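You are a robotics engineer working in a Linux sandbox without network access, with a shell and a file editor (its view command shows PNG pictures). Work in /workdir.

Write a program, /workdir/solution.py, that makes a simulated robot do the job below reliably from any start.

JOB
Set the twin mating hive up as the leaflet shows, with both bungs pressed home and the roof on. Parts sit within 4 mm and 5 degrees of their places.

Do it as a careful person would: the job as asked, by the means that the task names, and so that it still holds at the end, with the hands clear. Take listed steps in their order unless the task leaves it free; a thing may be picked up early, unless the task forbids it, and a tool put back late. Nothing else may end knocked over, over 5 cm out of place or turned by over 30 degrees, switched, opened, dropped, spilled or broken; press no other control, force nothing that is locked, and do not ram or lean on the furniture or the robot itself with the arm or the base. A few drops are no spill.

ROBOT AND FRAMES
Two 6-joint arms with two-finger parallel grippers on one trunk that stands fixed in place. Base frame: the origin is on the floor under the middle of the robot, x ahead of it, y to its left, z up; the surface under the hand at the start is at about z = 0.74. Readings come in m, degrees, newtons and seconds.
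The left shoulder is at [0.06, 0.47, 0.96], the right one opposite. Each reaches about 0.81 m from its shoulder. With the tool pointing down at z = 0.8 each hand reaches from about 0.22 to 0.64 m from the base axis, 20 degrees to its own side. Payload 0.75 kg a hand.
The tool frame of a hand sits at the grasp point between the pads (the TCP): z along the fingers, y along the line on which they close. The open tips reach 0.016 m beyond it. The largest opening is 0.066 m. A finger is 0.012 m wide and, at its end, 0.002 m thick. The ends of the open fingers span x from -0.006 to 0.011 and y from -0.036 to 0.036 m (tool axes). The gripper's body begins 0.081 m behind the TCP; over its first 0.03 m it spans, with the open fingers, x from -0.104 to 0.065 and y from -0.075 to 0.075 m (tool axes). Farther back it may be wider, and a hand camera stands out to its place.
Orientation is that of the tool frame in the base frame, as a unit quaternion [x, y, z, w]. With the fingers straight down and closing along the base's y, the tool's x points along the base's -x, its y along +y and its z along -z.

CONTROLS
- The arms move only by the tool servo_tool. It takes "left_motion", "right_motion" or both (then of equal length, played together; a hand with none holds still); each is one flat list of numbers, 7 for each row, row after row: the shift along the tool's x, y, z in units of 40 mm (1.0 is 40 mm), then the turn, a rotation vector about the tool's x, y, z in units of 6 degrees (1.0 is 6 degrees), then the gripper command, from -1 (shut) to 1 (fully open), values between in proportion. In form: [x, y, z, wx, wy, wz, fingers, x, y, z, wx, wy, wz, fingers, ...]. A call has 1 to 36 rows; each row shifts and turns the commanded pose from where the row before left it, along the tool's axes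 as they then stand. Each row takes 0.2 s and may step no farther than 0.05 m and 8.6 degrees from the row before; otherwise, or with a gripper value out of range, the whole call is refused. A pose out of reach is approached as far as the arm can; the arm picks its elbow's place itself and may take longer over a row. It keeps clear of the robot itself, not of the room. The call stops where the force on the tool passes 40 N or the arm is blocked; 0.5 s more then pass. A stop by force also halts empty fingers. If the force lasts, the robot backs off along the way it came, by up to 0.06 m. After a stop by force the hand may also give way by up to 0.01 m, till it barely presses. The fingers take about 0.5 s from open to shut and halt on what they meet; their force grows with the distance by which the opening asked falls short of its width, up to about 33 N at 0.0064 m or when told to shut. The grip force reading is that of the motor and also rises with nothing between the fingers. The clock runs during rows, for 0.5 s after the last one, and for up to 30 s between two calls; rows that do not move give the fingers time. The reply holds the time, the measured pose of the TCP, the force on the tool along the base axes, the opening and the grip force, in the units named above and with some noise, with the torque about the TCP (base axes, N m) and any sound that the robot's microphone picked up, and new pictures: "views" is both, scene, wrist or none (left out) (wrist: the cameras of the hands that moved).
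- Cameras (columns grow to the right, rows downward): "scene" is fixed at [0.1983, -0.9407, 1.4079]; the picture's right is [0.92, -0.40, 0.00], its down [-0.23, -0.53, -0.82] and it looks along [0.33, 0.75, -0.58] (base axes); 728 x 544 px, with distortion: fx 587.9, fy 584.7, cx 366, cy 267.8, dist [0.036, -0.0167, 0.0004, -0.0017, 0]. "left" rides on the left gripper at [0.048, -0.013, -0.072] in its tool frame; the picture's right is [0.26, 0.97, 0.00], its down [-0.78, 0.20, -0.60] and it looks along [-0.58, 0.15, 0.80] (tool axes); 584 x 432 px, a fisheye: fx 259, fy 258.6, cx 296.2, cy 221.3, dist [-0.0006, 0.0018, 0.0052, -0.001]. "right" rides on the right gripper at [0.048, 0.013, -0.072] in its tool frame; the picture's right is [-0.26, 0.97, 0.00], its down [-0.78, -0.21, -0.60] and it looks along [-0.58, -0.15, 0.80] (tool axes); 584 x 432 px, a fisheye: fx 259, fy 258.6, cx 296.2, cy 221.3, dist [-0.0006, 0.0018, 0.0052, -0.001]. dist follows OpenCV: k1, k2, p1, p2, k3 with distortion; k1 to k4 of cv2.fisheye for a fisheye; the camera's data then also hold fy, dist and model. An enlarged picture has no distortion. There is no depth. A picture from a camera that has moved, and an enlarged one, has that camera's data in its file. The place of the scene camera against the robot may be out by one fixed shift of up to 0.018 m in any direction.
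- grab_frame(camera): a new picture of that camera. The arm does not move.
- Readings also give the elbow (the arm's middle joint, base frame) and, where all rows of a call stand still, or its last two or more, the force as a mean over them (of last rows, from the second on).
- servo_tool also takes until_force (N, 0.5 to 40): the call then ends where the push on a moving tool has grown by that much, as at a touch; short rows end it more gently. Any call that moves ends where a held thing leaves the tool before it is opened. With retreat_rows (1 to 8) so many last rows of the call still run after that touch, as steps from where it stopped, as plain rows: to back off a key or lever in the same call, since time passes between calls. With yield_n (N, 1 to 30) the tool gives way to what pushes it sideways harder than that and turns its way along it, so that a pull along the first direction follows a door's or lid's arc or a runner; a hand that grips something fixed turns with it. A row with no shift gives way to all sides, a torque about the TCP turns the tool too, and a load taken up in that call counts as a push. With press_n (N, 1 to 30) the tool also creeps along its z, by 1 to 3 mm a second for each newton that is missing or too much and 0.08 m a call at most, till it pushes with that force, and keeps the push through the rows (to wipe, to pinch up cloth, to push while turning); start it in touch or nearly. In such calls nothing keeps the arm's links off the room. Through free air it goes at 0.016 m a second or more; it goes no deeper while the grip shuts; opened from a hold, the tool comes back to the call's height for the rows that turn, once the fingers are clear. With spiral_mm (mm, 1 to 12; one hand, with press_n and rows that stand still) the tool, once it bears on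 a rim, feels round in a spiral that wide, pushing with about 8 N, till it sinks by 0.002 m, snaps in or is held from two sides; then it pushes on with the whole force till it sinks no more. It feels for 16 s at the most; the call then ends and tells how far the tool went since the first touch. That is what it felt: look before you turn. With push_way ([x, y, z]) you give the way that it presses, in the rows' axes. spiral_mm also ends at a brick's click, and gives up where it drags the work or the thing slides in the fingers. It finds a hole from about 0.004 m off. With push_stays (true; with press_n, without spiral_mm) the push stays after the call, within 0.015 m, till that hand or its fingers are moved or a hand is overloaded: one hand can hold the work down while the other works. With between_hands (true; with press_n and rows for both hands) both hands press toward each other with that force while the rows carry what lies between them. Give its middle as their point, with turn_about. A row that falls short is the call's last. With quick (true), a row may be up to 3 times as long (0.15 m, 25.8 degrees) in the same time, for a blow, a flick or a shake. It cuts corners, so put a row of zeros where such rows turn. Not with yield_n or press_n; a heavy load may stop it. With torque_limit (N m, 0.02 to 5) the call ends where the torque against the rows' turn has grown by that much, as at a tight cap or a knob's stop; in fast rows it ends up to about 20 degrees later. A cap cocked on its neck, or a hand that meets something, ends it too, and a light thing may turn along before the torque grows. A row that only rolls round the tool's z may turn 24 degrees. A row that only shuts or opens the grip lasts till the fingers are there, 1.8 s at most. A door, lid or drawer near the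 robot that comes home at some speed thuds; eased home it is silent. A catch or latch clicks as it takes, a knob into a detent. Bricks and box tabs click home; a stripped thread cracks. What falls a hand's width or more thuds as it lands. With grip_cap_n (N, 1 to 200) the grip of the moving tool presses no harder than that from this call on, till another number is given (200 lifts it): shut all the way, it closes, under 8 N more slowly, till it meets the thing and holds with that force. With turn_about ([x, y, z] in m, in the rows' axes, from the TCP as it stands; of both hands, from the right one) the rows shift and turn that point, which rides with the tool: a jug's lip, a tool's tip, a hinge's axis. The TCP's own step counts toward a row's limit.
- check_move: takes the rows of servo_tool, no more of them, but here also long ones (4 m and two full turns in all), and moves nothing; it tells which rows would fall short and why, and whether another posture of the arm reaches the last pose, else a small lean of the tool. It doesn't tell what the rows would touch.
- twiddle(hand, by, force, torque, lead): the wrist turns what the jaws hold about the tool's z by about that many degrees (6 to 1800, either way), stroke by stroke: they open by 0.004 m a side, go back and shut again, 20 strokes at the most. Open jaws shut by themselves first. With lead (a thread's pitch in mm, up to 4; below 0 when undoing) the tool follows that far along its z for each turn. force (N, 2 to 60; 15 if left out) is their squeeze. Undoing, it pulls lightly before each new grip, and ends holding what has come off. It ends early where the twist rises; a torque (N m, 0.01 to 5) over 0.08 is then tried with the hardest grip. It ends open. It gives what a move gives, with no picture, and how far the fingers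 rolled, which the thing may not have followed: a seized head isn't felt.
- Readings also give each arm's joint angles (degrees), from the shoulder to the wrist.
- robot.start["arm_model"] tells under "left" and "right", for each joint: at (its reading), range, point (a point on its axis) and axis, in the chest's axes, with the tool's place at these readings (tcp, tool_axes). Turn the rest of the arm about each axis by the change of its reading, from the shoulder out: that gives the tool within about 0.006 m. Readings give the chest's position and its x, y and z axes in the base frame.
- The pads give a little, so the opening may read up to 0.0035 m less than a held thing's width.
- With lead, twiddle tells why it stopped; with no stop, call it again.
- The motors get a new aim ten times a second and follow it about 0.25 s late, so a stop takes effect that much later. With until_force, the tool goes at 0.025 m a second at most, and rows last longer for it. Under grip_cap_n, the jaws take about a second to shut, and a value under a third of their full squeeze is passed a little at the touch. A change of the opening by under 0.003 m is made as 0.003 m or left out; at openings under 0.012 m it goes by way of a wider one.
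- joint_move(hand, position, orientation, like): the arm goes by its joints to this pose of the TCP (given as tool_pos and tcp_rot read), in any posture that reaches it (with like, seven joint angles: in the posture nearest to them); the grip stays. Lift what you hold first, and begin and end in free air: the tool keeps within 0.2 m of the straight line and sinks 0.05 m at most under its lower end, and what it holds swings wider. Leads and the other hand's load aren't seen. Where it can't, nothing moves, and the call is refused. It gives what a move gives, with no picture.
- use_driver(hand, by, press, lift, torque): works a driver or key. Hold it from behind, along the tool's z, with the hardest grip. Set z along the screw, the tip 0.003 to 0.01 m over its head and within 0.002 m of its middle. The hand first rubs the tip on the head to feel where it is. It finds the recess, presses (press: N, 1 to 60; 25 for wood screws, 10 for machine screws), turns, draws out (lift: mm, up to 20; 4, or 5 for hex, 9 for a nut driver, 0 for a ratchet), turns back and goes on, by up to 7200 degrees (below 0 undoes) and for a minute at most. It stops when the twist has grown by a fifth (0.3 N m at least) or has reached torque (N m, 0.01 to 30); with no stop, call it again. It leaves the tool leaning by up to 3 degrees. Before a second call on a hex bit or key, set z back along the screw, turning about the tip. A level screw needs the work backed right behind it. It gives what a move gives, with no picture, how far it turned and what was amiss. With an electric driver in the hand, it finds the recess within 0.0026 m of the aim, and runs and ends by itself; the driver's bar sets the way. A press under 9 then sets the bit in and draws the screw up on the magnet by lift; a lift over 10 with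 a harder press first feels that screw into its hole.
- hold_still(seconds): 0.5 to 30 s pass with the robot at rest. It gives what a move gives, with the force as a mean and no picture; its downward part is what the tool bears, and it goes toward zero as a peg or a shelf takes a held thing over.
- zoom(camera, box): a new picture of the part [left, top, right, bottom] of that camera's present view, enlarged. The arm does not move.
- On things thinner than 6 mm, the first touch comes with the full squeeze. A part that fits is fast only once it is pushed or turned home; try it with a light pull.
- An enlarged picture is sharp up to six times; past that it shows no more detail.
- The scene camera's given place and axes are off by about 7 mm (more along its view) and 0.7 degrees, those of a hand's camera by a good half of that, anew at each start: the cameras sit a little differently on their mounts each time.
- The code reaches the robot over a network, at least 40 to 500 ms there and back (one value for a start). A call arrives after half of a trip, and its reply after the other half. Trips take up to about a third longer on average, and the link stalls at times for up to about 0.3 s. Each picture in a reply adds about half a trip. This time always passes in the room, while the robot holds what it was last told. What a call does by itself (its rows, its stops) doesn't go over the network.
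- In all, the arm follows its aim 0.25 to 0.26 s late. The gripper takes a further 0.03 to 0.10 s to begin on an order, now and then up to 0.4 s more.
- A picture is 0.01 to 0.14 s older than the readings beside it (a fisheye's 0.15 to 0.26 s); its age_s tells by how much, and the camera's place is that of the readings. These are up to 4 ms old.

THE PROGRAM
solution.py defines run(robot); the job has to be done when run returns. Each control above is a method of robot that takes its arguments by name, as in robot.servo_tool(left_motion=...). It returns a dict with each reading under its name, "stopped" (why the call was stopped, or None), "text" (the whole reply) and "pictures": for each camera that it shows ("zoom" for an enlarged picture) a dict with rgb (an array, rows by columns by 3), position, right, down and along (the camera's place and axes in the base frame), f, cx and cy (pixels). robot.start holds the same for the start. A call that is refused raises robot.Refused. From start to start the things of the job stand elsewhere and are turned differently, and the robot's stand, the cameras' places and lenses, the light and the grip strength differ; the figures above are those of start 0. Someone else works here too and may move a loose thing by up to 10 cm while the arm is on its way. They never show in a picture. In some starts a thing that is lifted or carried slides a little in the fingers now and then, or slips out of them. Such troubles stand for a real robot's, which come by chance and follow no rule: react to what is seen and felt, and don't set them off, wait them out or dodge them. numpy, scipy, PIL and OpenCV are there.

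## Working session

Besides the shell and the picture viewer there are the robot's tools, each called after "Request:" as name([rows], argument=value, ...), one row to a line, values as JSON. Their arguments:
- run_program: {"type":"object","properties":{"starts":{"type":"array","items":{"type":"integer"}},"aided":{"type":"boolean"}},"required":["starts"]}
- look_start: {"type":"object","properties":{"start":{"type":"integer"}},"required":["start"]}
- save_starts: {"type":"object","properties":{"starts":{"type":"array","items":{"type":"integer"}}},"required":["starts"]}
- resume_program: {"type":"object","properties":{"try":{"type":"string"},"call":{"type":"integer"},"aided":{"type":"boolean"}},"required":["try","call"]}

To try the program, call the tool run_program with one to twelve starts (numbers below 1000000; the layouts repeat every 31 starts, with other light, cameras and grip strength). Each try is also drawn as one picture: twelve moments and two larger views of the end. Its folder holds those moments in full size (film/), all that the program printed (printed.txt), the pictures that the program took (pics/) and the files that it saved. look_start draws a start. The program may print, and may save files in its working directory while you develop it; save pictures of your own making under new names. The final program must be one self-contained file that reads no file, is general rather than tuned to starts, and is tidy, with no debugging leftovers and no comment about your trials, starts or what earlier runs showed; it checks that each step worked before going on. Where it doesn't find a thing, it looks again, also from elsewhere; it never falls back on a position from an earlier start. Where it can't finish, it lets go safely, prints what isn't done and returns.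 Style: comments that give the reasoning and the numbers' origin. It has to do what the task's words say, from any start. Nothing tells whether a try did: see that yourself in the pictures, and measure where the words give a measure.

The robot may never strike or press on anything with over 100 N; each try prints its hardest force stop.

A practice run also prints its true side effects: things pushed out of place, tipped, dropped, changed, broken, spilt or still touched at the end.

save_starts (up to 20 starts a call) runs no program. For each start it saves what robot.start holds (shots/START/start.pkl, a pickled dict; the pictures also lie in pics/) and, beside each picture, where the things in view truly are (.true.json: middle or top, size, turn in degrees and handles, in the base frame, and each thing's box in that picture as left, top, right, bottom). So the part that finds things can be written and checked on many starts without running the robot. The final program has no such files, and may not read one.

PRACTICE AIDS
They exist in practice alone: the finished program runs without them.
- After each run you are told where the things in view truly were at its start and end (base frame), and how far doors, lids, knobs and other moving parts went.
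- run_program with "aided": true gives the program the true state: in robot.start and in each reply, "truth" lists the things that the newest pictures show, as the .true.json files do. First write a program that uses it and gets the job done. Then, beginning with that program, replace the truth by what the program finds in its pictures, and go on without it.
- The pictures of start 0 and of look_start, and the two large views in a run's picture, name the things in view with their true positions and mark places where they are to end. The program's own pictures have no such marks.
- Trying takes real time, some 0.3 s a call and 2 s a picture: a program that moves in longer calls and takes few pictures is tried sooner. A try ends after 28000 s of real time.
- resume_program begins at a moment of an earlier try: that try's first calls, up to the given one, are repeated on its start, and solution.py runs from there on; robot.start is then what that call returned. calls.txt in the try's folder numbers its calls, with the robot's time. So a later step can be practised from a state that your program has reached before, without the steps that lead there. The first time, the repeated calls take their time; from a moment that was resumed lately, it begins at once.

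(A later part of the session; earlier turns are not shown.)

```bash
cd /workdir; cat src/88_siting.py; cat dev/hooks.py dev/run_full.py dev/hl dev/lg
```

```text
# ---------------------------------------------------------------------------------------------
# Siting the hive.  Where it stands, the arms may not reach all its seats, above all when its front
# faces away.  It is too heavy for one hand to lift, so it is drawn over the bench by a wall.
# ---------------------------------------------------------------------------------------------

SITE_STEP, SITE_TURN = 0.015, 7.5 * DEG
BERTH = 0.012           # the moving hive keeps this far from other things
MOVING, CLEARING = 40, 10       # the costs of moving the hive at all, and of each thing put aside for that


class Siter(Fitter):
    def fixed(self):
        return [name for name in self.around("hive") if name not in self.loose()]

    def taking_costs(self, hand, name, names):
        grips = self.grips[kind_of(name)]
        return grips.costs + self.rate(hand, self.pose(name) @ grips.tools, grips.widths + 0.01, self.lift_for(name), names)

    def entry_costs(self, kind):
        """For each hand and hold: about what it costs to get a part of a kind into it."""
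        grips, name = self.grips[kind], next(name for name in self.things if kind_of(name) == kind)
        costs = {hand: self.taking_costs(hand, name, []) for hand in HANDS}
        if kind in RESTS:
            costs = {hand: np.minimum(cost, REGRASP + grips.costs) for hand, cost in costs.items()}
        for _ in range(2):
            costs = {hand: np.minimum(costs[hand], (grips.passing_costs + costs[OTHER_HAND[hand]]).min(1) + grips.costs)
                     for hand in HANDS}
        return costs

    def building_costs(self, sites):
        """About what it costs to fill all seats, for each of a stack of the hive's poses."""
        total, hive = np.zeros(len(sites)), [(self.shapes["hive"], lying(self.shapes["hive"], np.eye(3)))]
        for kind, seats in SEATS.items():
            grips, entry = self.grips[kind], self.entry_costs(kind)
            usable = grips.fit & grips.off_bench(lying(self.shapes[kind], np.eye(3)))
            for seat in seats:
                tools = (seat @ likenesses(kind)[:2 - (kind == "bung"), None] @ grips.tools[usable]).reshape(-1, 4, 4)
                free = clearance(hive[0][1] @ shift(z=3 * MM) @ tools, grips.probes, hive) > 0
                best = np.full(len(sites), np.inf)
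                for hand in HANDS:
                    entries = np.resize(entry[hand][usable], len(tools))
                    holds = np.flatnonzero(free & np.isfinite(entries))
                    holds = holds[::1 + len(holds) // 90]
                    open_sites = np.flatnonzero(np.isfinite(total))
                    poses = sites[open_sites, None] @ tools[holds]
                    # An arm near the end of its reach is coarse, and the hive may yet shift a little.
                    cost = strain(solve(poses, hand))
                    near = np.isfinite(cost)
                    cost[near] = np.maximum(cost[near], strain(solve(shift(z=HOVER[kind]) @ poses[near], hand)))
                    cost = np.where(cost < 2.1, 2 * cost + entries[holds], np.inf)
                    if kind == "slide":
                        near = np.isfinite(cost)
                        cost[near] += np.where(clearance(poses[near], grips.probes[::3], self.solids(self.fixed())) > 0.01, 0, np.inf)
                    best[open_sites] = np.minimum(best[open_sites], cost.min(1, initial=np.inf))
                total += best
        return total

    def access_gaps(self, name, prints):
        """For footprints of the hive: the room that they leave for a hand that takes a thing or, failing that, touches it."""
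        grips = self.grips[kind_of(name)]
        tools = np.vstack([self.pose(name) @ grips.tools[self.taking_costs(hand, name, self.fixed()) < 8] for hand in HANDS])
        if not len(tools):
            tools = pose(p=self.middle(name) + 0.01 * UP) @ leaning(self.rng, 5000) @ pose(p=-FINGERTIP)
            tools = np.vstack([tools[self.rate(hand, tools, 0, 0.02, self.fixed()) < 8] for hand in HANDS])
        hands = apply(tools[::1 + len(tools) // 20], grips.probes[:, :3])
        gaps = [ground_gap(prints, footprint(points[points[:, 2] < TABLE_Z + (RIM + 20) * MM])) for points in hands]
        return np.max(gaps, axis=0) if gaps else np.ones(len(prints))

    def plan_site(self):
        """The hive's poses on its way to the best site; for each loose thing in that way, how soon it is."""
        M, hull = self.pose("hive"), self.shapes["hive"].hull
        steps = np.stack(np.meshgrid(np.arange(-16, 7), np.arange(-16, 17), np.arange(48), indexing="ij"), -1)
        cells = np.arange(steps.size // 3).reshape(steps.shape[:3])
        start, steps = cells[16, 16, 0], steps.reshape(-1, 3)
        sites = standing(*(M[:2, 3] + SITE_STEP * steps[:, :2]).T, TABLE_Z, yaw_of(M) + SITE_TURN * steps[:, 2])
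        prints = (footprint(hull @ np.swapaxes(sites[:48, :3, :3], 1, 2))[steps[:, 2]]
                  + sites[:, :3, 3].astype(np.float32) @ COMPASS.T)

        def too_near(gaps):
            return gaps < min(BERTH, gaps[start] - MM)

        gaps = [self.bench_gap(prints)] + [ground_gap(prints, self.footprint(name)) for name in self.fixed()]
        barred = np.any([too_near(gap) for gap in gaps], axis=0) | (abs(steps[:, :2] - [-5, 0]) >= [11, 16]).any(1)
        tight = sum((np.maximum(2.5 * BERTH - gap, 0) / BERTH) ** 2 for gap in gaps) / 3
        loose = self.loose()
        covers = np.array([too_near(ground_gap(prints, self.footprint(name))) for name in loose])
        prices = np.array([CLEARING if np.isfinite(self.plan_taking(name, None, self.loose(name)).cost) else 15 * CLEARING
                           for name in loose])
        sources, targets, weights = [], [], []
        for move in itertools.product((-1, 0, 1), repeat=3):
            a, b = cells.ravel(), np.roll(cells, move, (0, 1, 2)).ravel()
            a, b = a[~barred[a] & ~barred[b]], b[~barred[a] & ~barred[b]]
            sources.append(a)
            targets.append(b)
            weights.append(0.3 * np.linalg.norm(move) + tight[b] + prices @ (covers[:, b] & ~covers[:, a]))
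        graph = csr_matrix((np.concatenate(weights), (np.concatenate(sources), np.concatenate(targets))), (cells.size,) * 2)
        distances, previous = dijkstra(graph, indices=start, return_predecessors=True)

        ends = np.flatnonzero(np.isfinite(distances) & (steps % 2 == 0).all(1))
        shuts_in = np.array([self.access_gaps(name, prints[ends]) < 0.005 for name in loose]) & ~covers[:, ends]
        costs = distances[ends] + MOVING * (ends != start) + self.building_costs(sites[ends]) + prices @ shuts_in
        if not np.isfinite(costs.min()):
            raise Trouble("there is no site at which the hive can be built")
        path = [ends[np.argmin(costs)]]
        while path[0] != start:
            path.insert(0, previous[path[0]])
        blockers = {name: np.argmax(covered) if covered.any() else len(path) for name, covered, shut
                    in zip(loose, covers[:, path], shuts_in[:, np.argmin(costs)]) if covered.any() or shut}
        return sites[path], blockers

    def move_hive(self):
        """Does the next thing to get the hive to a good site; False if it is there."""
        path, blockers = self.plan_site()
        if len(path) == 1:
            return False
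        self.keep_clear = list(footprint(apply(path, self.shapes["hive"].hull)) + BERTH)
        plans = [plan for plan in map(self.plan_clearing, blockers) if np.isfinite(plan.cost)]
        if plans:
            self.pick_up(min(plans, key=lambda plan: plan.cost))
        else:
            self.drag(path[:min(blockers.values(), default=len(path))])
        return True

    def drag(self, path):
        """Draws the hive along a path, as far as one hold will do."""
        grips, plans = self.grips["hive"], []
        for hand in HANDS:
            holds, angles = np.arange(len(grips.tools)), solve(path[0] @ grips.tools, hand)
            # Fingers that lean along the wall have a longer hold on it, to turn it by.
            worst = grips.costs + 2 * abs(grips.tools[:, 2, 2] + 0.75)
            for count, M in enumerate(path):
                cost = self.rate(hand, M @ grips.tools[holds], 0.03, 0, self.around("hive"))
                now = solve(M @ grips.tools[holds], hand)
                good = (cost < 6) & (abs(now - angles).max(1) < 35 * DEG)
                holds, angles, worst = holds[good], now[good], worst[good] + cost[good] / len(path)
                if not len(holds):
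                    break
                plans.append((worst.min() - 1.5 * count, count, hand, holds[np.argmin(worst)]))
        _, count, hand, grip = min(plans, default=(0, 0, None, None))
        if not count:
            raise Trouble("no hand can move the hive")
        self.rest(OTHER_HAND[hand])
        self.reach_for(hand, "hive", grips.tools[grip], grips.widths[grip])
        self.grip(hand, "hive", grip)
        self.haul(hand, path[1:count + 1])
        self.glide(hand, self.pose(hand), afresh=True)
        self.let_go(hand, leeway=0.016)
        self.inspect(hand, "hive")

    def haul(self, hand, path):
        """The hive trails the hand by some degrees, so the hand's camera corrects its lead as it goes."""
        node = self.nodes["hive"]
        for index, M in enumerate(path):
            for _ in range(3):
                self.glide(hand, M @ inverse(node.local), SLOW, node.local[:3, 3])
                if index % 2 == 0 or index == len(path) - 1:
                    self.loosen("hive", spread(1.5, 1.5))
                    self.check_load(hand)
                distance, angle = gap(self.pose("hive"), M)
                if distance < BERTH and angle < 6 * DEG:
                    break
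            else:
                raise Trouble("the hive does not follow the hand")
"""dev: recording robot and replay"""
import pickle,time,numpy as np,cv2,os
class Recorder:
    def __init__(s,robot):
        s._r=robot;s.Refused=robot.Refused;s.start=robot.start;s.n=0;s.f=open('calls.pkl','wb');s.last=robot.start;s.truth=robot.start.get('truth')
        s._dump(('start',{},robot.start))
    def _dump(s,rec):
        m,k,r=rec;r=dict(r)
        if r.get('pictures'):r['pictures']={c:{**p,'rgb':cv2.imencode('.png',p['rgb'],[cv2.IMWRITE_PNG_COMPRESSION,1])[1]} for c,p in r['pictures'].items()}
        pickle.dump((m,k,r),s.f);s.f.flush()
    def __getattr__(s,m):
        def call(**k):
            r=getattr(s._r,m)(**k);s.n+=1;s._dump((m,k,r));s.last=r
            for key in r:
                if not(key in('stopped','text','t','truth','pictures') or key.startswith(('left','right','chest')) or 'times;' in key) or 'out of reach' in key:log(f'  NOTE #{s.n} {key}: {r[key]}')
            if r.get('stopped'):log(f'  STOP #{s.n}',r['stopped'])
            if r.get('truth'):s.truth=r['truth']
            return r
        return call
def records(run):
    f=open(f'/workdir/runs/{run}/calls.pkl','rb');out=[]
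    while True:
        try:out.append(pickle.load(f))
        except (EOFError,pickle.UnpicklingError):return out
def decode(r):
    r=dict(r)
    if r.get('pictures'):r['pictures']={c:{**p,'rgb':cv2.imdecode(p['rgb'],1)} for c,p in r['pictures'].items()}
    return r
class End(BaseException):pass
class Replay:
    class Refused(Exception):pass
    def __init__(s,run,stop=None):
        s.recs=records(run);s.start=s.last=decode(s.recs[0][2]);s.n=0;s.stop=stop;s.truth=s.start.get('truth')
    def __getattr__(s,m):
        def call(**k):
            if s.n+1>=len(s.recs) or s.n==s.stop:raise End('end')
            name,kk,r=s.recs[s.n+1]
            if name!=m or kk.get('camera')!=k.get('camera'):raise End(f'diverged at {s.n+1}: {name} vs {m}')
            s.n+=1;s.last=decode(r)
            if r.get('truth'):s.truth=r['truth']
            return s.last
        return call

# ---- logging
import sol
LOG=[None];T0=time.time()
def log(*a):
    if LOG[0] is None:LOG[0]=open('log.txt','w')
    print(*a,file=LOG[0],flush=True)
def f1(v,n=1):return '('+' '.join(f'%.{n}f'%x for x in np.ravel(v))+')'
def show(M):
    r=sol.Rotation.from_matrix(M[:3,:3]).as_euler('ZYX',degrees=True);return f1(M[:3,3]*1000)+f1(r)
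def wrap_method(cls,name,after):
    f=getattr(cls,name)
    def g(self,*a,**k):
        r=f(self,*a,**k);after(self,r,*a,**k);return r
    setattr(cls,name,g)
def truth_error(w,name):
    """believed minus true centre (mm) and yaw"""
    NM={'hive':'twin mating hive','divider':'divider','frame':'mini frame','feeder':'mini feeder','cover':'inner cover','roof':'mating hive roof','slide':'queen guard slide','bung':'cork bung'}
    k=sol.kind_of(name);T=[t for t in getattr(w.robot,'truth',None) or [] if t['name']==NM.get(k)]
    if not T:return ''
    M=w.pose(name);c=sol.apply(M,w.shapes[k].centre);t=min(T,key=lambda t:np.linalg.norm(c-t['centre']))
    y=np.degrees(sol.yaw_of(M))-t['yaw'];y=(y+180)%360-180 if k in('hive','slide') else (y+90)%180-90
    return 'err'+f1((c-t['centre'])*1000,0)+('' if k=='bung' else ' yaw%.0f'%y)+' tilt%.0f/%d'%(np.degrees(np.arccos(min(1,M[2,2]))),t['tilt'])
def install():
    def found(s,r,kind,*a,**k):log(f'   find #{s.world.robot.n} {s.picture.camera} f{s.picture.f:.0f} {kind}:',*['[s%.2f f%.2f m%.2f n%d %s]'%(m.support,m.filled,m.merit,m.count,f1(m.found[:2,3]*1000,0)) for m in r[:3]])
    wrap_method(sol.Search,'find',found)
    def entered(s,r,name,*a):log(f' enter {name}',show(s.pose(name)),truth_error(s,name))
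    wrap_method(sol.Looker,'enter',entered)
    def matched(s,r,pic,name,extra=0):s.__dict__.setdefault('_m',[]).append(r);s._m=s._m[-3:]
    wrap_method(sol.World,'match',matched)
    f=sol.Looker.track
    def track(s,pic,name):
        s._m=[];cam=pic.camera+' camera';A=s.relative(name,cam)[0];r=f(s,pic,name)
        if s._m[0].count>=25:
            d=sol.difference(A,s.relative(name,cam)[0])
            log(f'   track #{s.robot.n} {pic.camera} {name} {r}',*['s%.2f/%.2f n%d'%(m.support,m.score,m.count) for m in s._m],'d',f1(d[:3]*1000),f1(np.degrees(d[3:])))
        return r
    sol.Looker.track=track

# ---- step logging and checkpoints
def trace_call(cls,name,before=None,after=None):
    f=getattr(cls,name)
    def g(s,*a,**k):
        if before:log(before(s,*a,**k))
        r=f(s,*a,**k)
        if after:log(after(s,r,*a,**k))
        return r
    setattr(cls,name,g)
def seat_off(w,name):
    k=sol.kind_of(name)
    if k not in sol.SEATS or 'hive' not in w.things or name not in w.things:return ''
    seats=[sol.Seat('hive',S@L) for S in sol.SEATS[k] for L in sol.likenesses(k)[:2]] if k!='bung' else [sol.Seat(n,sol.shift(z=.004)) for n in w.seated if 'cover' in n]
    if not seats:return ''
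    o,b=min(((w.off_seat(name,S),S.base) for S in seats),key=lambda o:np.linalg.norm(o[0][0][:2])+.05*np.linalg.norm(o[0][1]))
    sd=np.sqrt(np.diag(w.doubt(name,b)))
    return 'off'+f1(o[0]*1000)+f1(np.degrees(o[1]))+' sd'+f1(sd[:3]*1000)+f1(np.degrees(sd[3:]))
def checkpoint(w,tag):
    r=w.robot;w.robot=None;keep={k:w.__dict__.pop(k) for k in('shapes','robot_shapes','grips','_m','_pic') if k in w.__dict__}
    sh={n:x.shape for n,x in w.nodes.items()};ids={id(v):('s',k) for k,v in keep['shapes'].items()}|{id(v):('r',k) for k,v in keep['robot_shapes'].items()}
    for x in w.nodes.values():x.shape=ids.get(id(x.shape))
    os.makedirs('cp',exist_ok=True);pickle.dump(w,open(f'cp/{r.n+r.base}.pkl','wb'))
    for n,x in w.nodes.items():x.shape=sh[n]
    w.robot=r;w.__dict__.update(keep);log(f'CHECKPOINT {r.n+r.base} {tag}')
def restore(path,robot):
    w=pickle.load(open(path,'rb'));w.robot=robot;w.shapes=sol.make_shapes();w.robot_shapes=sol.make_robot_shapes()
    w.grips={k:sol.Grips(k,w.shapes[k],w.robot_shapes) for k in sol.PINCHES}
    for x in w.nodes.values():
        if x.shape:x.shape=(w.shapes if x.shape[0]=='s' else w.robot_shapes)[x.shape[1]]
    return w
Recorder.base=0;Replay.base=0
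def install2():
    M=sol.Mover;H=sol.Handler;F=sol.Fitter
    def tl(s,h):
        a=s.arms[h];return 'q'+f1(np.degrees(a.angles),0)+' F'+f1(a.force,0)+' w%.1f'%(a.opening*1000)
    def ms(s,h,tool,point=sol.PINCH):
        o,a=s.miss(h,tool,point);return 'miss'+f1(o*1000)+' %.1f'%np.degrees(a)
    trace_call(M,'travel',after=lambda s,r,h,tool,*a,**k:f'  travel #{s.robot.n} {h} '+ms(s,h,tool)+' '+tl(s,h))
    trace_call(M,'glide',after=lambda s,r,h,tool,pace=0,point=sol.PINCH,*a,**k:f'    glide #{s.robot.n} '+ms(s,h,tool,point)+' F'+f1(s.arms[h].force,0))
    trace_call(H,'reach_for',before=lambda s,h,n,g,wd:f'REACH #{s.robot.n} {h} {n} pinch'+f1(sol.apply(g,sol.PINCH)*1000,0)+' w%.0f'%(wd*1000)+' tilt%.0f'%np.degrees(np.arccos(-(s.pose(n)@g)[2,2]))+' '+truth_error(s,n))
    trace_call(H,'grip',after=lambda s,r,h,n,g:f' GRIP #{s.robot.n} {n} '+tl(s,h))
    trace_call(H,'let_go',before=lambda s,h,*a,**k:f' LETGO #{s.robot.n} '+tl(s,h))
    trace_call(F,'watch',after=lambda s,r,h,n,*a,**k:f'  watch #{s.robot.n} {n} '+seat_off(s,n))
    trace_call(M,'press',before=lambda s,h,*a,**k:s.__dict__.__setitem__('_p',s.pose(h)) or f'    press{a} sway{"sway" in k}',after=lambda s,r,h,*a,**k:f'      #{s.robot.n} moved'+f1((s.pose(h)-s._p)[:3,3]*1000)+' F'+f1(s.arms[h].force,0)+(' '+seat_off(s,s.arms[h].load)[:40] if s.arms[h].load else ''))
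    trace_call(F,'check_seat',after=lambda s,r,n,*a:f' CHECK #{s.robot.n} {n} {r} '+seat_off(s,n))
    trace_call(F,'check_seat',before=lambda s,n,*a:f'  (before check '+seat_off(s,n)[:40])
    trace_call(F,'set_in',before=lambda s,h,n,seat:f'SET {h} {n} '+f1(seat.local[:3,3]*1000,0)+' t=%.0f'%s.robot.last.get('t',0))
    trace_call(H,'put_down',before=lambda s,h,*a:f'PUTDOWN {h} {s.arms[h].load}')
    trace_call(H,'draw_out',before=lambda s,n:f'DRAWOUT {n}')
    trace_call(H,'touch_down',before=lambda s,h,n,t,f:f' TOUCH {h} {n} tilt%.0f'%np.degrees(np.arccos(-(s.pose(n)@t)[2,2]))+f1(sol.apply(t,sol.FINGERTIP)*1000))
    trace_call(sol.Looker,'lose',before=lambda s,n:f' LOSE #{s.robot.n} {n} '+truth_error(s,n))
    trace_call(sol.Seeker,'seek',before=lambda s,w,*a:f'SEEK {w}')
    trace_call(sol.Siter,'plan_site',after=lambda s,r:f'SITE {len(r[0])} from '+show(r[0][0])+' to '+show(r[0][-1])+f' {r[1]}')
    trace_call(sol.Siter,'haul',before=lambda s,h,p:f'HAUL {h} {len(p)}',after=lambda s,r,h,p:' hauled '+show(s.pose('hive'))+truth_error(s,'hive'))
    trace_call(sol.Builder,'refit',after=lambda s,r,h:f' REFIT {r}')
    trace_call(H,'put_down_blind',before=lambda s,h:f'BLIND {h}')
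    f=sol.Builder.step
    def step(s):
        checkpoint(s,'step  real %.0f cpu %.0f'%(time.time()-T0,time.process_time()))
        try:return f(s)
        except (sol.Trouble,s.robot.Refused) as e:log(f'TROUBLE #{s.robot.n} {e}');raise
        except Exception:
            import traceback;log('CRASH',traceback.format_exc());raise
    sol.Builder.step=step
    trace_call(H,'pass_on',before=lambda s,h,*a:f'PASS from {h}')
    trace_call(sol.Looker,'weigh_front',after=lambda s,r,p:f'   front {s.front_odds:.0f} '+truth_error(s,'hive'))
VIEWF=[None]
def install3():
    def dump(s,pic):
        if VIEWF[0] is None:VIEWF[0]=open('views.pkl','wb')
        pickle.dump(dict(n=s.robot.n,cam=pic.camera,V=s.pose(pic.camera+' camera'),things={n:s.pose(n) for n in s.things},hands={h:(s.pose(h),a.opening) for h,a in s.arms.items()}),VIEWF[0]);VIEWF[0].flush()
    def shot(s,r,*a,**k):s._pic=r
    wrap_method(sol.World,'shoot',shot)
    wrap_method(sol.Looker,'look',lambda s,r,*a,**k:dump(s,s.__dict__.pop('_pic')))
    wrap_method(sol.Fitter,'check_seat',lambda s,r,*a,**k:dump(s,s.__dict__.pop('_pic')))
    wrap_method(sol.Looker,'discover',lambda s,r,*a,**k:s.__dict__.pop('_pic',None))
def views(run):
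    f=open(f'/workdir/runs/{run}/views.pkl','rb');R=records(run);out={}
    while True:
        try:v=pickle.load(f)
        except (EOFError,pickle.UnpicklingError):return out
        v['rec']=R[v['n']][2];out[v['n']]=v
import os;os.environ['OMP_NUM_THREADS']='1'
import sys;sys.path.insert(0,'/workdir/dev')
from sol import *
from hooks import *
import sol,resource
def run(robot):
    install();install2();install3();sol.run(Recorder(robot));log('END real %.0f cpu %.0f MEM'%(time.time()-T0,time.process_time()),resource.getrusage(0).ru_maxrss/1e3)
#!/usr/bin/env python
"""hl RUN [from-call]: one-line story"""
import sys,re
out=[];n0=int(sys.argv[2]) if len(sys.argv)>2 else 0;n=0
for l in open(f'/workdir/runs/{sys.argv[1]}/log.txt'):
    w=l.split();m=re.search(r'#(\d+)',l)
    if m:n=int(m[1])
    if not w or n<n0:continue
    sh=lambda s:s.replace('right','R').replace('left','L').replace('the ','')
    if w[0]=='REACH':out.append(f"{w[1]}{w[2][0].upper()}:{''.join(w[3:[i for i,x in enumerate(w) if x.startswith('pinch')][0]])}")
    elif w[0]=='SET':out.append('set')
    elif w[0]=='CHECK':out.append('OK.')
    elif w[0] in('PASS','PUTDOWN','DRAWOUT','SEEK','BLIND','HAUL','TOUCH'):out.append(w[0].lower())
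    elif w[0]=='REFIT':out.append('refit'+w[1][0])
    elif w[0]=='press(2,)' and 'swayTrue' in l:out.append('~')
    elif w[0]=='TROUBLE':out.append('['+sh(' '.join(w[1:]))[:75].replace('stopped: stopped in row','row').replace(' hand)',')')+']')
    elif w[0]=='NOTE' and 'heard' in l:out.append('<'+' '.join(w[3:])+'>')
    elif w[0] in('CRASH','END'):out.append(l.strip())
print(sys.argv[1],' '.join(out))
#!/bin/bash
# lg RUN [extra filter]
grep -v "^   track\|^   find\|^ enter\|glide\|^   front${2:+\\|$2}" /workdir/runs/$1/log.txt | cut -c1-${W:-170}
```

View /workdir/start0/pics/000_scene.png

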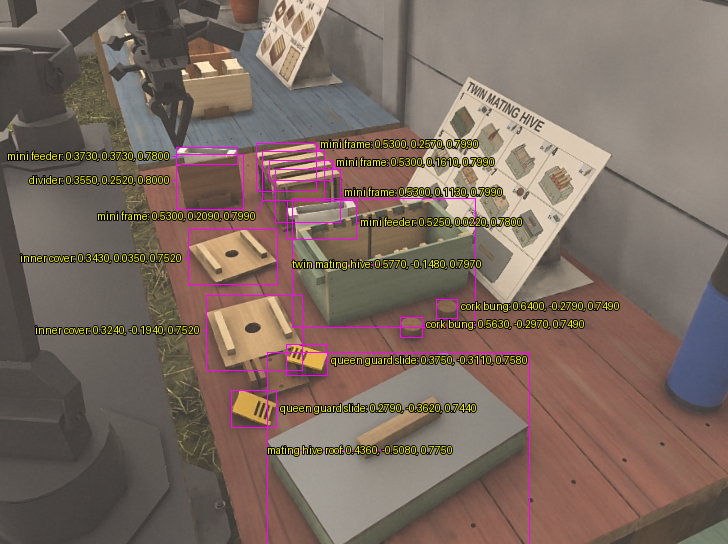

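```bash
cd /workdir; for s in 2 8 11 12 13 16; do dev/hl 022_start$s; echo; done
```

```text
022_start2 #39L:cover2 putdown #61L:cover1 putdown #84L:feeder1 putdown #107R:hive haul #153L:divider set OK. #180L:feeder2 set ~ ~ ~ ~ ~ ~ OK. #238L:feeder1 set ~ ~ OK. #273L:frame4 set ~ ~ OK. #306L:frame3 set ~ ~ OK. #341L:frame1 set OK. #374L:frame2 set OK. #408R:slide1 pass #422L:slide1 set [#440 slide 1 is not where it was] refitT putdown #457L:slide1 pass #469R:slide1 set [#489 R arm stopped: row 1 (row 1: arm would meet robot's body; short by 0.0] set [#499 R arm stopped: row 1 (row 1: arm would meet robot's body; short by 0.0] set [#503 R arm row 10 (R): force on tool passed its li] set [#509 R arm stopped: row 2 (row 2: arm would meet robot's body; short by 0.0] set [#517 R arm stopped: row 2 (row 2: arm would meet robot's body; short by 0.0] refitT putdown #534R:slide1 pass #546L:slide1 set [#570 L arm stopped: row 10 (row 10: arm would meet robot's body; short by 0] set [#577 slide 1 is not where it was] refitT putdown END real 2341 cpu 155 MEM 355.912

022_start8 #33R:hive haul #53L:divider [#61 L arm row 5 (L): held thing L tool; commanded ] seek #69L:divider set OK. #99L:feeder2 set ~ OK. #132L:feeder1 pass #145R:feeder1 set OK. #183L:frame1 set OK. #213L:frame2 set OK. #244L:frame3 set OK. #274L:frame4 set OK. #307R:slide1 pass #320L:slide1 set [#338 L arm row 4 (L): force on tool passed its lim] set OK. drawout touch ~ drawout touch ~ seek #397R:slide2 pass #410L:slide2 set OK. #444L:cover1 set OK. #473R:cover2 set OK. #502R:bung2 set touch <snap> OK. #539R:bung1 set ~ touch touch [#584 R arm row 14 (R): force on tool passed its li] #591L:bung1 [#596 bung 1 is not where it was] seek #638L:bung1 [#641 bung 1 is not where it was] seek [#675 bung 1 is nowhere to be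 seen] seek [#713 bung 1 is nowhere to be seen] seek #729L:bung1 [#737 L hand missed bung 1] #742L:bung1 [#746 bung 1 is not where it was] seek drawout touch ~ seek [#824 bung 1 is nowhere to be seen] seek [#860 bung 1 is nowhere to be seen] END real 3237 cpu 307 MEM 417.352

022_start11 #37R:cover1 putdown #59L:cover2 putdown #80L:hive haul #115L:divider set OK. #148L:feeder1 set ~ ~ OK. #189R:feeder2 set ~ OK. #227L:frame2 set OK. #258L:frame1 set OK. #289L:frame3 set ~ ~ OK. #334L:frame4 set [#364 frame 4 does not sit R] #371R:frame4 set ~ OK. #415R:slide2 set [#430 R arm row 13 (R): held thing L tool; commande] seek #445L:slide2 [#456 L hand missed slide 2] #461L:slide2 [#469 L hand missed slide 2] #476R:slide2 <thud> [#486 R hand missed slide 2] #493L:slide2 [#499 slide 2 is not where it was] seek #508L:slide2 [#512 slide 2 is not where it was] seek #521R:slide2 [#525 slide 2 is not where it was] seek #534R:slide1 pass #546L:slide1 putdown #569L:slide1 putdown END real 2213 cpu 148 MEM 359.74

022_start12 #33L:divider set OK. #66L:feeder1 set ~ OK. #97L:feeder2 pass #109R:feeder2 set ~ ~ ~ ~ ~ ~ OK. #169L:frame4 set ~ OK. #202L:frame3 pass #215R:frame3 set [#245 frame 3 does not sit R] #250R:frame3 set OK. #281L:frame2 set OK. #312L:frame1 pass #328R:frame1 set [#354 hive is not where it was] seek set ~ [#384 frame 1 does not sit R] #389R:frame1 set [#414 hive is not where it was] seek set ~ [#437 hive is not where it was] seek set ~ OK. #470R:slide1 [#476 R arm stopped: row 3 (row 3: arm would meet robot's body; short by 0.0] #481R:slide1 set ~ OK. #508R:slide2 pass #520L:slide2 set OK. #552R:cover1 set OK. #581R:cover2 set OK. #608R:bung2 set touch <snap> OK. #645R:bung1 set touch <snap> OK. #688R:roof set ~ ~ ~ ~ [#756 R arm row 1 (R): held thing L tool; commanded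] seek seek #767R:roof [#775 R hand missed roof] #780R:roof [#783 roof is not where it was] seek #791R:roof [#796 roof is not where it was] seek #804R:roof [#812 R hand missed roof] #817R:roof [#821 roof is not where it was] seek #829R:roof [#837 R hand missed roof] #842R:roof [#850 R hand missed roof] END real 2920 cpu 164 MEM 360.092

022_start13 #34L:divider set ~ [#69 divider does not sit R] #74L:divider set OK. #105L:feeder1 set ~ ~ ~ ~ ~ ~ [#157 feeder 1 does not go in] set ~ ~ ~ ~ ~ ~ [#198 feeder 1 does not go in] set ~ ~ ~ ~ ~ ~ [#244 feeder 1 does not go in] set ~ ~ ~ ~ ~ ~ [#287 feeder 1 does not go in] set [#309 feeder 1 does not sit R] #314L:feeder1 [#318 feeder 1 has moved] #323L:feeder1 set ~ ~ OK. #359L:feeder2 pass #373R:feeder2 set OK. #408L:frame4 set ~ ~ OK. #444L:frame3 set OK. #474L:frame2 set ~ ~ [#512 frame 2 does not sit R] #519R:frame2 set OK. #555L:frame1 [#565 L arm row 6 (L): held thing L tool; commanded] seek #574L:frame1 set ~ ~ ~ ~ ~ ~ [#625 frame 1 does not go in] set ~ ~ ~ ~ ~ ~ [#675 frame 1 does not go in] pass #682R:frame1 set ~ OK. #718R:slide1 pass #731L:slide1 set [#746 L arm finds no free way] set [#749 L arm finds no free way] set [#752 L arm finds no free way] set [#755 L arm finds no free way] set [#758 L arm finds no free way] set [#761 L arm finds no free way] set [#764 L arm finds no free way] set [#767 L arm finds no free way] set [#770 L arm finds no free way] set [#773 L arm finds no free way] putdown END real 2667 cpu 130 MEM 360.08

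022_start16 #32L:feeder1 putdown #52L:cover2 putdown #74R:cover1 putdown #96R:hive haul #130L:divider pass #144R:divider set OK. #177L:feeder2 set OK. #209L:feeder1 [#211 L arm stopped: row 11 (row 11: arm would meet robot's body; short by 0] #216L:feeder1 pass #229R:feeder1 set ~ ~ OK. #273L:frame2 set OK. #303L:frame1 pass #317R:frame1 set ~ ~ OK. #358L:frame4 pass #372R:frame4 set [#401 hive is not where it was] seek set [#422 hive is not where it was] seek set [#444 hive is not where it was] seek set [#461 hive is not where it was] seek pass #471L:frame4 pass #488R:frame4 set [#503 R arm stopped: row 28 (row 28: joint 5 at its end (1 is at shoulder); ] set ~ OK. #530L:frame3 set OK. #565R:slide2 set ~ ~ [#597 slide 2 does not sit R] #604L:slide2 set [#617 slide 2 is not where it was] refitT putdown #634L:slide2 pass #648R:slide2 set ~ ~ ~ ~ ~ ~ [#702 slide 2 does not go in] set ~ ~ OK. #748R:slide1 pass #759L:slide1 set [#775 slide 1 is not where it was] set ~ ~ ~ ~ ~ ~ [#841 slide 1 does not go in] set ~ ~ [#877 L arm stopped: row 1 (row 1: arm would meet robot's body; short by 0.0] #881L:slide1 set [#891 L arm row 10 (L): force on tool passed its li] putdown [#895 L arm stopped: row 11 (row 11: arm would meet robot's body; short by 0] putdown [#899 there is no room to put slide 1 down] putdown [#902 there is no room to put slide 1 down] putdown [#905 there is no room to put slide 1 down] putdown [#908 there is no room to put slide 1 down] putdown END real 3701 cpu 178 MEM 355.592
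```

```bash
cd /workdir; dev/lg 022_start13 "press(" | awk '/#105 left/,/#200 /' | cut -c1-150 | head -90
```

```text
REACH #105 left feeder 1 pinch(0 0 76) w32 tilt38 err(0 8 0) yaw0 tilt0/0
  travel #108 left miss(-0.3 -1.0 11.8) 0.6 q(-9 15 118 -44 67 -50) F(1 -0 2) w58.1
 GRIP #115 feeder 1 q(-14 22 120 -49 58 -47) F(-1 2 3) w30.9
CHECKPOINT 117 step  real 453 cpu 55
SET left feeder 1 (-96 0 29) t=0
  travel #119 left miss(0.2 4.5 6.6) 0.9 q(-44 34 68 27 55 122) F(-1 0 0) w30.9
  watch #120 feeder 1 off(-5.2 -0.5 103.3)(-0.4 0.1 0.8) sd(0.4 0.4 0.5)(0.2 0.3 0.1)
  watch #122 feeder 1 off(-0.9 1.3 92.1)(-0.1 0.4 -0.1) sd(0.3 0.3 0.4)(0.1 0.2 0.1)
  watch #129 feeder 1 off(-0.9 -0.0 20.8)(-0.3 0.1 -0.1) sd(0.2 0.2 0.2)(0.1 0.1 0.1)
      #131 moved(0.4 -0.4 -10.7) F(-4 3 8) off(1.2 1.8 6.7)(0.5 -0.5 -0.2) sd(0.5 0
      #132 moved(-0.6 -0.0 -0.0) F(-3 1 6) off(1.1 1.0 6.6)(0.3 -0.3 -0.2) sd(0.6 0
      #133 moved(0.4 -0.2 -0.3) F(-0 -1 6) off(0.9 1.2 6.3)(0.1 -0.0 -0.2) sd(0.6 0
  watch #139 feeder 1 off(-1.8 -2.0 20.8)(-0.3 -0.4 -0.0) sd(0.4 0.3 0.2)(0.1 0.1 0.2)
  watch #142 feeder 1 off(-0.2 0.5 24.3)(-0.0 0.1 0.1) sd(0.3 0.2 0.3)(0.1 0.1 0.1)
      #144 moved(0.5 -0.3 -0.1) F(-1 -1 5) off(4.5 2.2 13.6)(0.6 -0.9 -0.2) sd(0.5 
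      #145 moved(-0.3 -0.1 -0.1) F(1 -1 3) off(4.2 1.6 13.4)(0.5 -0.7 -0.0) sd(0.6 
      #146 moved(0.4 -0.9 -0.3) F(0 -1 7) off(5.3 2.2 13.2)(0.6 -0.8 -0.1) sd(0.6 
  watch #153 feeder 1 off(0.2 0.2 23.1)(-0.1 0.0 -0.1) sd(0.2 0.2 0.2)(0.1 0.1 0.1)
      #155 moved(1.1 0.6 -1.8) F(-2 2 4) off(0.9 2.5 11.6)(0.5 -0.4 -0.1) sd(0.5 
      #156 moved(-0.4 0.1 -5.3) F(-2 2 5) off(0.8 1.7 6.3)(0.3 -0.4 -0.2) sd(0.6 0
      #157 moved(-0.3 -0.3 -0.4) F(0 -1 7) off(0.5 1.3 5.9)(0.2 -0.0 -0.2) sd(0.6 0
TROUBLE #157 the feeder 1 does not go in
CHECKPOINT 162 step  real 649 cpu 58
SET left feeder 1 (-96 0 29) t=358
  travel #163 left miss(-0.5 -0.1 9.4) 0.1 q(-45 34 68 28 54 122) F(-4 3 -2) w30.9
  watch #164 feeder 1 off(-0.6 -1.3 106.4)(-0.1 0.0 0.2) sd(0.4 0.3 0.4)(0.1 0.2 0.1)
  watch #167 feeder 1 off(-0.8 0.9 94.1)(0.4 0.1 -0.2) sd(0.3 0.3 0.4)(0.1 0.2 0.1)
  watch #173 feeder 1 off(1.0 -0.0 21.1)(-0.3 -0.5 0.2) sd(0.2 0.2 0.2)(0.1 0.1 0.1)
      #175 moved(0.2 -0.4 -3.3) F(-2 1 5) off(0.5 -0.1 6.1)(0.0 -0.2 -0.1) sd(0.5 
      #176 moved(-0.3 0.0 0.1) F(-2 0 7) off(0.4 -0.6 6.2)(-0.1 -0.2 -0.2) sd(0.5
      #177 moved(-0.2 0.4 -0.3) F(-2 -0 6) off(-0.5 -1.2 5.9)(-0.5 0.2 -0.0) sd(0.6
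  watch #180 feeder 1 off(-0.8 0.1 18.6)(0.1 -0.1 -0.1) sd(0.2 0.2 0.2)(0.1 0.1 0.1)
      #182 moved(1.8 0.4 -7.7) F(-2 0 5) off(0.1 2.0 6.3)(0.4 -0.3 -0.0) sd(0.5 0
      #183 moved(-0.2 -0.3 -0.1) F(-3 2 6) off(0.1 1.7 6.2)(0.2 -0.1 -0.2) sd(0.5 0
      #184 moved(-0.2 -0.2 -0.3) F(-0 -1 8) off(-0.3 1.7 5.9)(0.3 0.4 -0.2) sd(0.5 0
  watch #192 feeder 1 off(-2.1 -2.9 21.0)(-0.6 0.0 0.4) sd(0.2 0.2 0.2)(0.1 0.1 0.1)
  watch #194 feeder 1 off(0.4 -0.1 23.8)(0.2 -0.1 -0.2) sd(0.2 0.2 0.2)(0.1 0.1 0.1)
      #196 moved(1.4 -1.6 -0.6) F(-2 2 5) off(4.3 2.5 13.1)(0.7 -0.6 0.2) sd(0.5 0
      #197 moved(0.0 -0.3 -0.1) F(-3 2 6) off(4.7 2.5 13.1)(0.7 -0.6 0.4) sd(0.5 0
      #198 moved(0.4 -0.8 0.0) F(-0 -2 6) off(5.2 3.0 13.1)(0.7 -0.5 0.3) sd(0.6 0
TROUBLE #198 the feeder 1 does not go in
CHECKPOINT 203 step  real 820 cpu 61
SET left feeder 1 (-96 0 29) t=437
  travel #204 left miss(1.3 -0.5 11.1) 0.5 q(-45 34 68 28 54 122) F(6 -6 -0) w30.9
  watch #205 feeder 1 off(0.4 1.0 108.1)(0.1 -0.5 0.2) sd(0.3 0.3 0.4)(0.1 0.2 0.1)
  watch #207 feeder 1 off(0.3 0.6 99.1)(0.4 -0.4 -0.1) sd(0.3 0.3 0.4)(0.1 0.2 0.1)
  watch #212 feeder 1 off(-0.1 -1.9 21.2)(-0.5 0.1 0.3) sd(0.4 0.3 0.3)(0.1 0.2 0.2)
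      #214 moved(0.2 -1.4 -3.6) F(-3 2 6) off(-0.4 0.9 6.1)(0.3 0.2 0.0) sd(0.6 0.
      #215 moved(-0.4 0.1 0.2) F(-1 -1 7) off(-0.2 0.6 6.3)(0.4 -0.1 0.1) sd(0.6 0
      #216 moved(0.1 -0.2 -0.3) F(-1 -3 7) off(-0.6 0.5 6.0)(0.3 0.3 -0.0) sd(0.7 0
  watch #224 feeder 1 off(1.3 1.0 23.7)(-0.2 -0.3 -0.1) sd(0.2 0.2 0.2)(0.1 0.1 0.1)
  watch #231 feeder 1 off(-0.4 0.2 22.9)(-0.0 -0.1 0.2) sd(0.2 0.2 0.3)(0.1 0.2 0.1)
      #233 moved(0.3 -2.6 -1.9) F(-0 -0 4) off(5.8 2.2 12.9)(0.8 -0.9 0.1) sd(0.5 0
      #234 moved(-0.3 0.1 0.2) F(-0 0 3) off(5.4 1.8 13.0)(0.6 -0.6 -0.2) sd(0.5 
      #235 moved(0.2 -0.5 -0.2) F(2 -3 5) off(5.7 2.2 12.9)(0.8 -0.5 -0.2) sd(0.6 
  watch #240 feeder 1 off(1.0 0.7 21.8)(0.2 -0.3 0.1) sd(0.2 0.2 0.3)(0.1 0.1 0.1)
      #242 moved(0.9 -1.4 -4.3) F(-0 -0 5) off(4.3 2.3 12.7)(0.7 -0.9 0.2) sd(0.5 0
      #243 moved(-0.3 0.2 0.3) F(0 -1 3) off(3.8 1.9 12.9)(0.6 -0.7 -0.0) sd(0.5 
      #244 moved(0.4 -1.1 -0.1) F(-0 -1 6) off(5.0 2.3 12.8)(0.6 -0.8 -0.1) sd(0.6 
TROUBLE #244 the feeder 1 does not go in
CHECKPOINT 249 step  real 997 cpu 64
SET left feeder 1 (-96 0 29) t=523
  travel #250 left miss(0.1 -0.6 6.8) 0.3 q(-45 34 68 28 53 122) F(6 -6 -1) w30.9
  watch #251 feeder 1 off(0.4 -0.1 103.8)(-0.0 0.1 -0.2) sd(0.3 0.3 0.4)(0.1 0.2 0.1)
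  watch #253 feeder 1 off(-0.5 0.9 97.4)(0.5 -0.3 0.3) sd(0.3 0.3 0.4)(0.1 0.2 0.1)
  watch #260 feeder 1 off(1.0 -0.2 21.8)(0.0 -0.1 -0.3) sd(0.2 0.2 0.3)(0.1 0.1 0.1)
      #262 moved(1.5 -0.7 -5.1) F(-3 1 5) off(-0.0 0.9 6.2)(0.2 0.1 -0.0) sd(0.5 0
      #263 moved(-0.4 -0.0 0.1) F(-3 1 5) off(0.1 0.4 6.3)(0.2 0.0 -0.2) sd(0.5 0.
      #264 moved(0.5 -0.1 -0.3) F(-0 -2 6) off(-0.3 0.9 6.0)(0.2 0.4 -0.2) sd(0.6 0
  watch #271 feeder 1 off(0.2 0.4 25.4)(-0.2 0.0 -0.3) sd(0.2 0.2 0.2)(0.1 0.1 0.1)
      #273 moved(0.2 -0.1 -0.4) F(-3 2 4) off(1.0 3.4 13.6)(0.7 -0.2 -0.1) sd(0.5 
      #274 moved(-0.6 0.2 -1.8) F(-2 2 4) off(0.1 2.5 11.8)(0.4 0.4 -0.5) sd(0.6 0
      #275 moved(-0.4 0.1 -5.5) F(0 -0 6) off(-0.2 1.8 6.2)(0.2 0.5 -0.1) sd(0.6 0
  watch #281 feeder 1 off(0.6 2.4 24.9)(2.5 -0.0 -0.1) sd(0.3 0.2 0.3)(0.1 0.2 0.1)
  watch #283 feeder 1 off(-0.3 -0.3 23.8)(-0.1 -0.2 0.1) sd(0.3 0.2 0.3)(0.1 0.2 0.1)
      #285 moved(1.0 -0.4 -0.7) F(-1 1 5) off(0.5 4.3 12.8)(0.7 -0.1 0.1) sd(0.5 0
      #286 moved(-0.6 0.1 -0.8) F(0 -0 3) off(-0.2 3.3 12.0)(0.5 0.4 -0.3) sd(0.6 
      #287 moved(-0.4 0.1 -6.7) F(-2 0 8) off(-0.7 2.7 5.2)(0.3 0.7 -0.2) sd(0.6 0
TROUBLE #287 the feeder 1 does not go in
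CHECKPOINT 291 step  real 1139 cpu 67
SET left feeder 1 (-96 0 29) t=603
  travel #292 left miss(-0.9 0.8 9.9) 0.4 q(-43 37 60 18 61 131) F(-6 5 -3) w30.9
  watch #293 feeder 1 off(-0.7 -1.5 106.9)(0.2 -0.3 -0.0) sd(0.4 0.3 0.5)(0.2 0.3 0.1)
  watch #295 feeder 1 off(0.0 2.1 96.2)(-0.0 -0.3 -0.2) sd(0.3 0.3 0.4)(0.1 0.2 0.1)
  watch #300 feeder 1 off(0.6 -1.3 21.5)(-0.4 -0.4 0.1) sd(0.4 0.3 0.3)(0.1 0.2 0.2)
      #302 moved(0.4 -0.3 -7.4) F(-4 2 7) off(-0.2 1.3 3.9)(0.3 0.0 0.1) sd(0.6 0.
  watch #304 feeder 1 off(0.2 1.4 4.1)(0.2 -0.1 0.0) sd(0.2 0.2 0.2)(0.1 0.1 0.1)
 LETGO #304 q(-43 43 68 23 47 123) F(-4 2 7) w30.9
  (before check off(0.2 1.4 4.1)(0.2 -0.1 0.0) sd(1.5 1.
TROUBLE #309 the feeder 1 does not sit right
```

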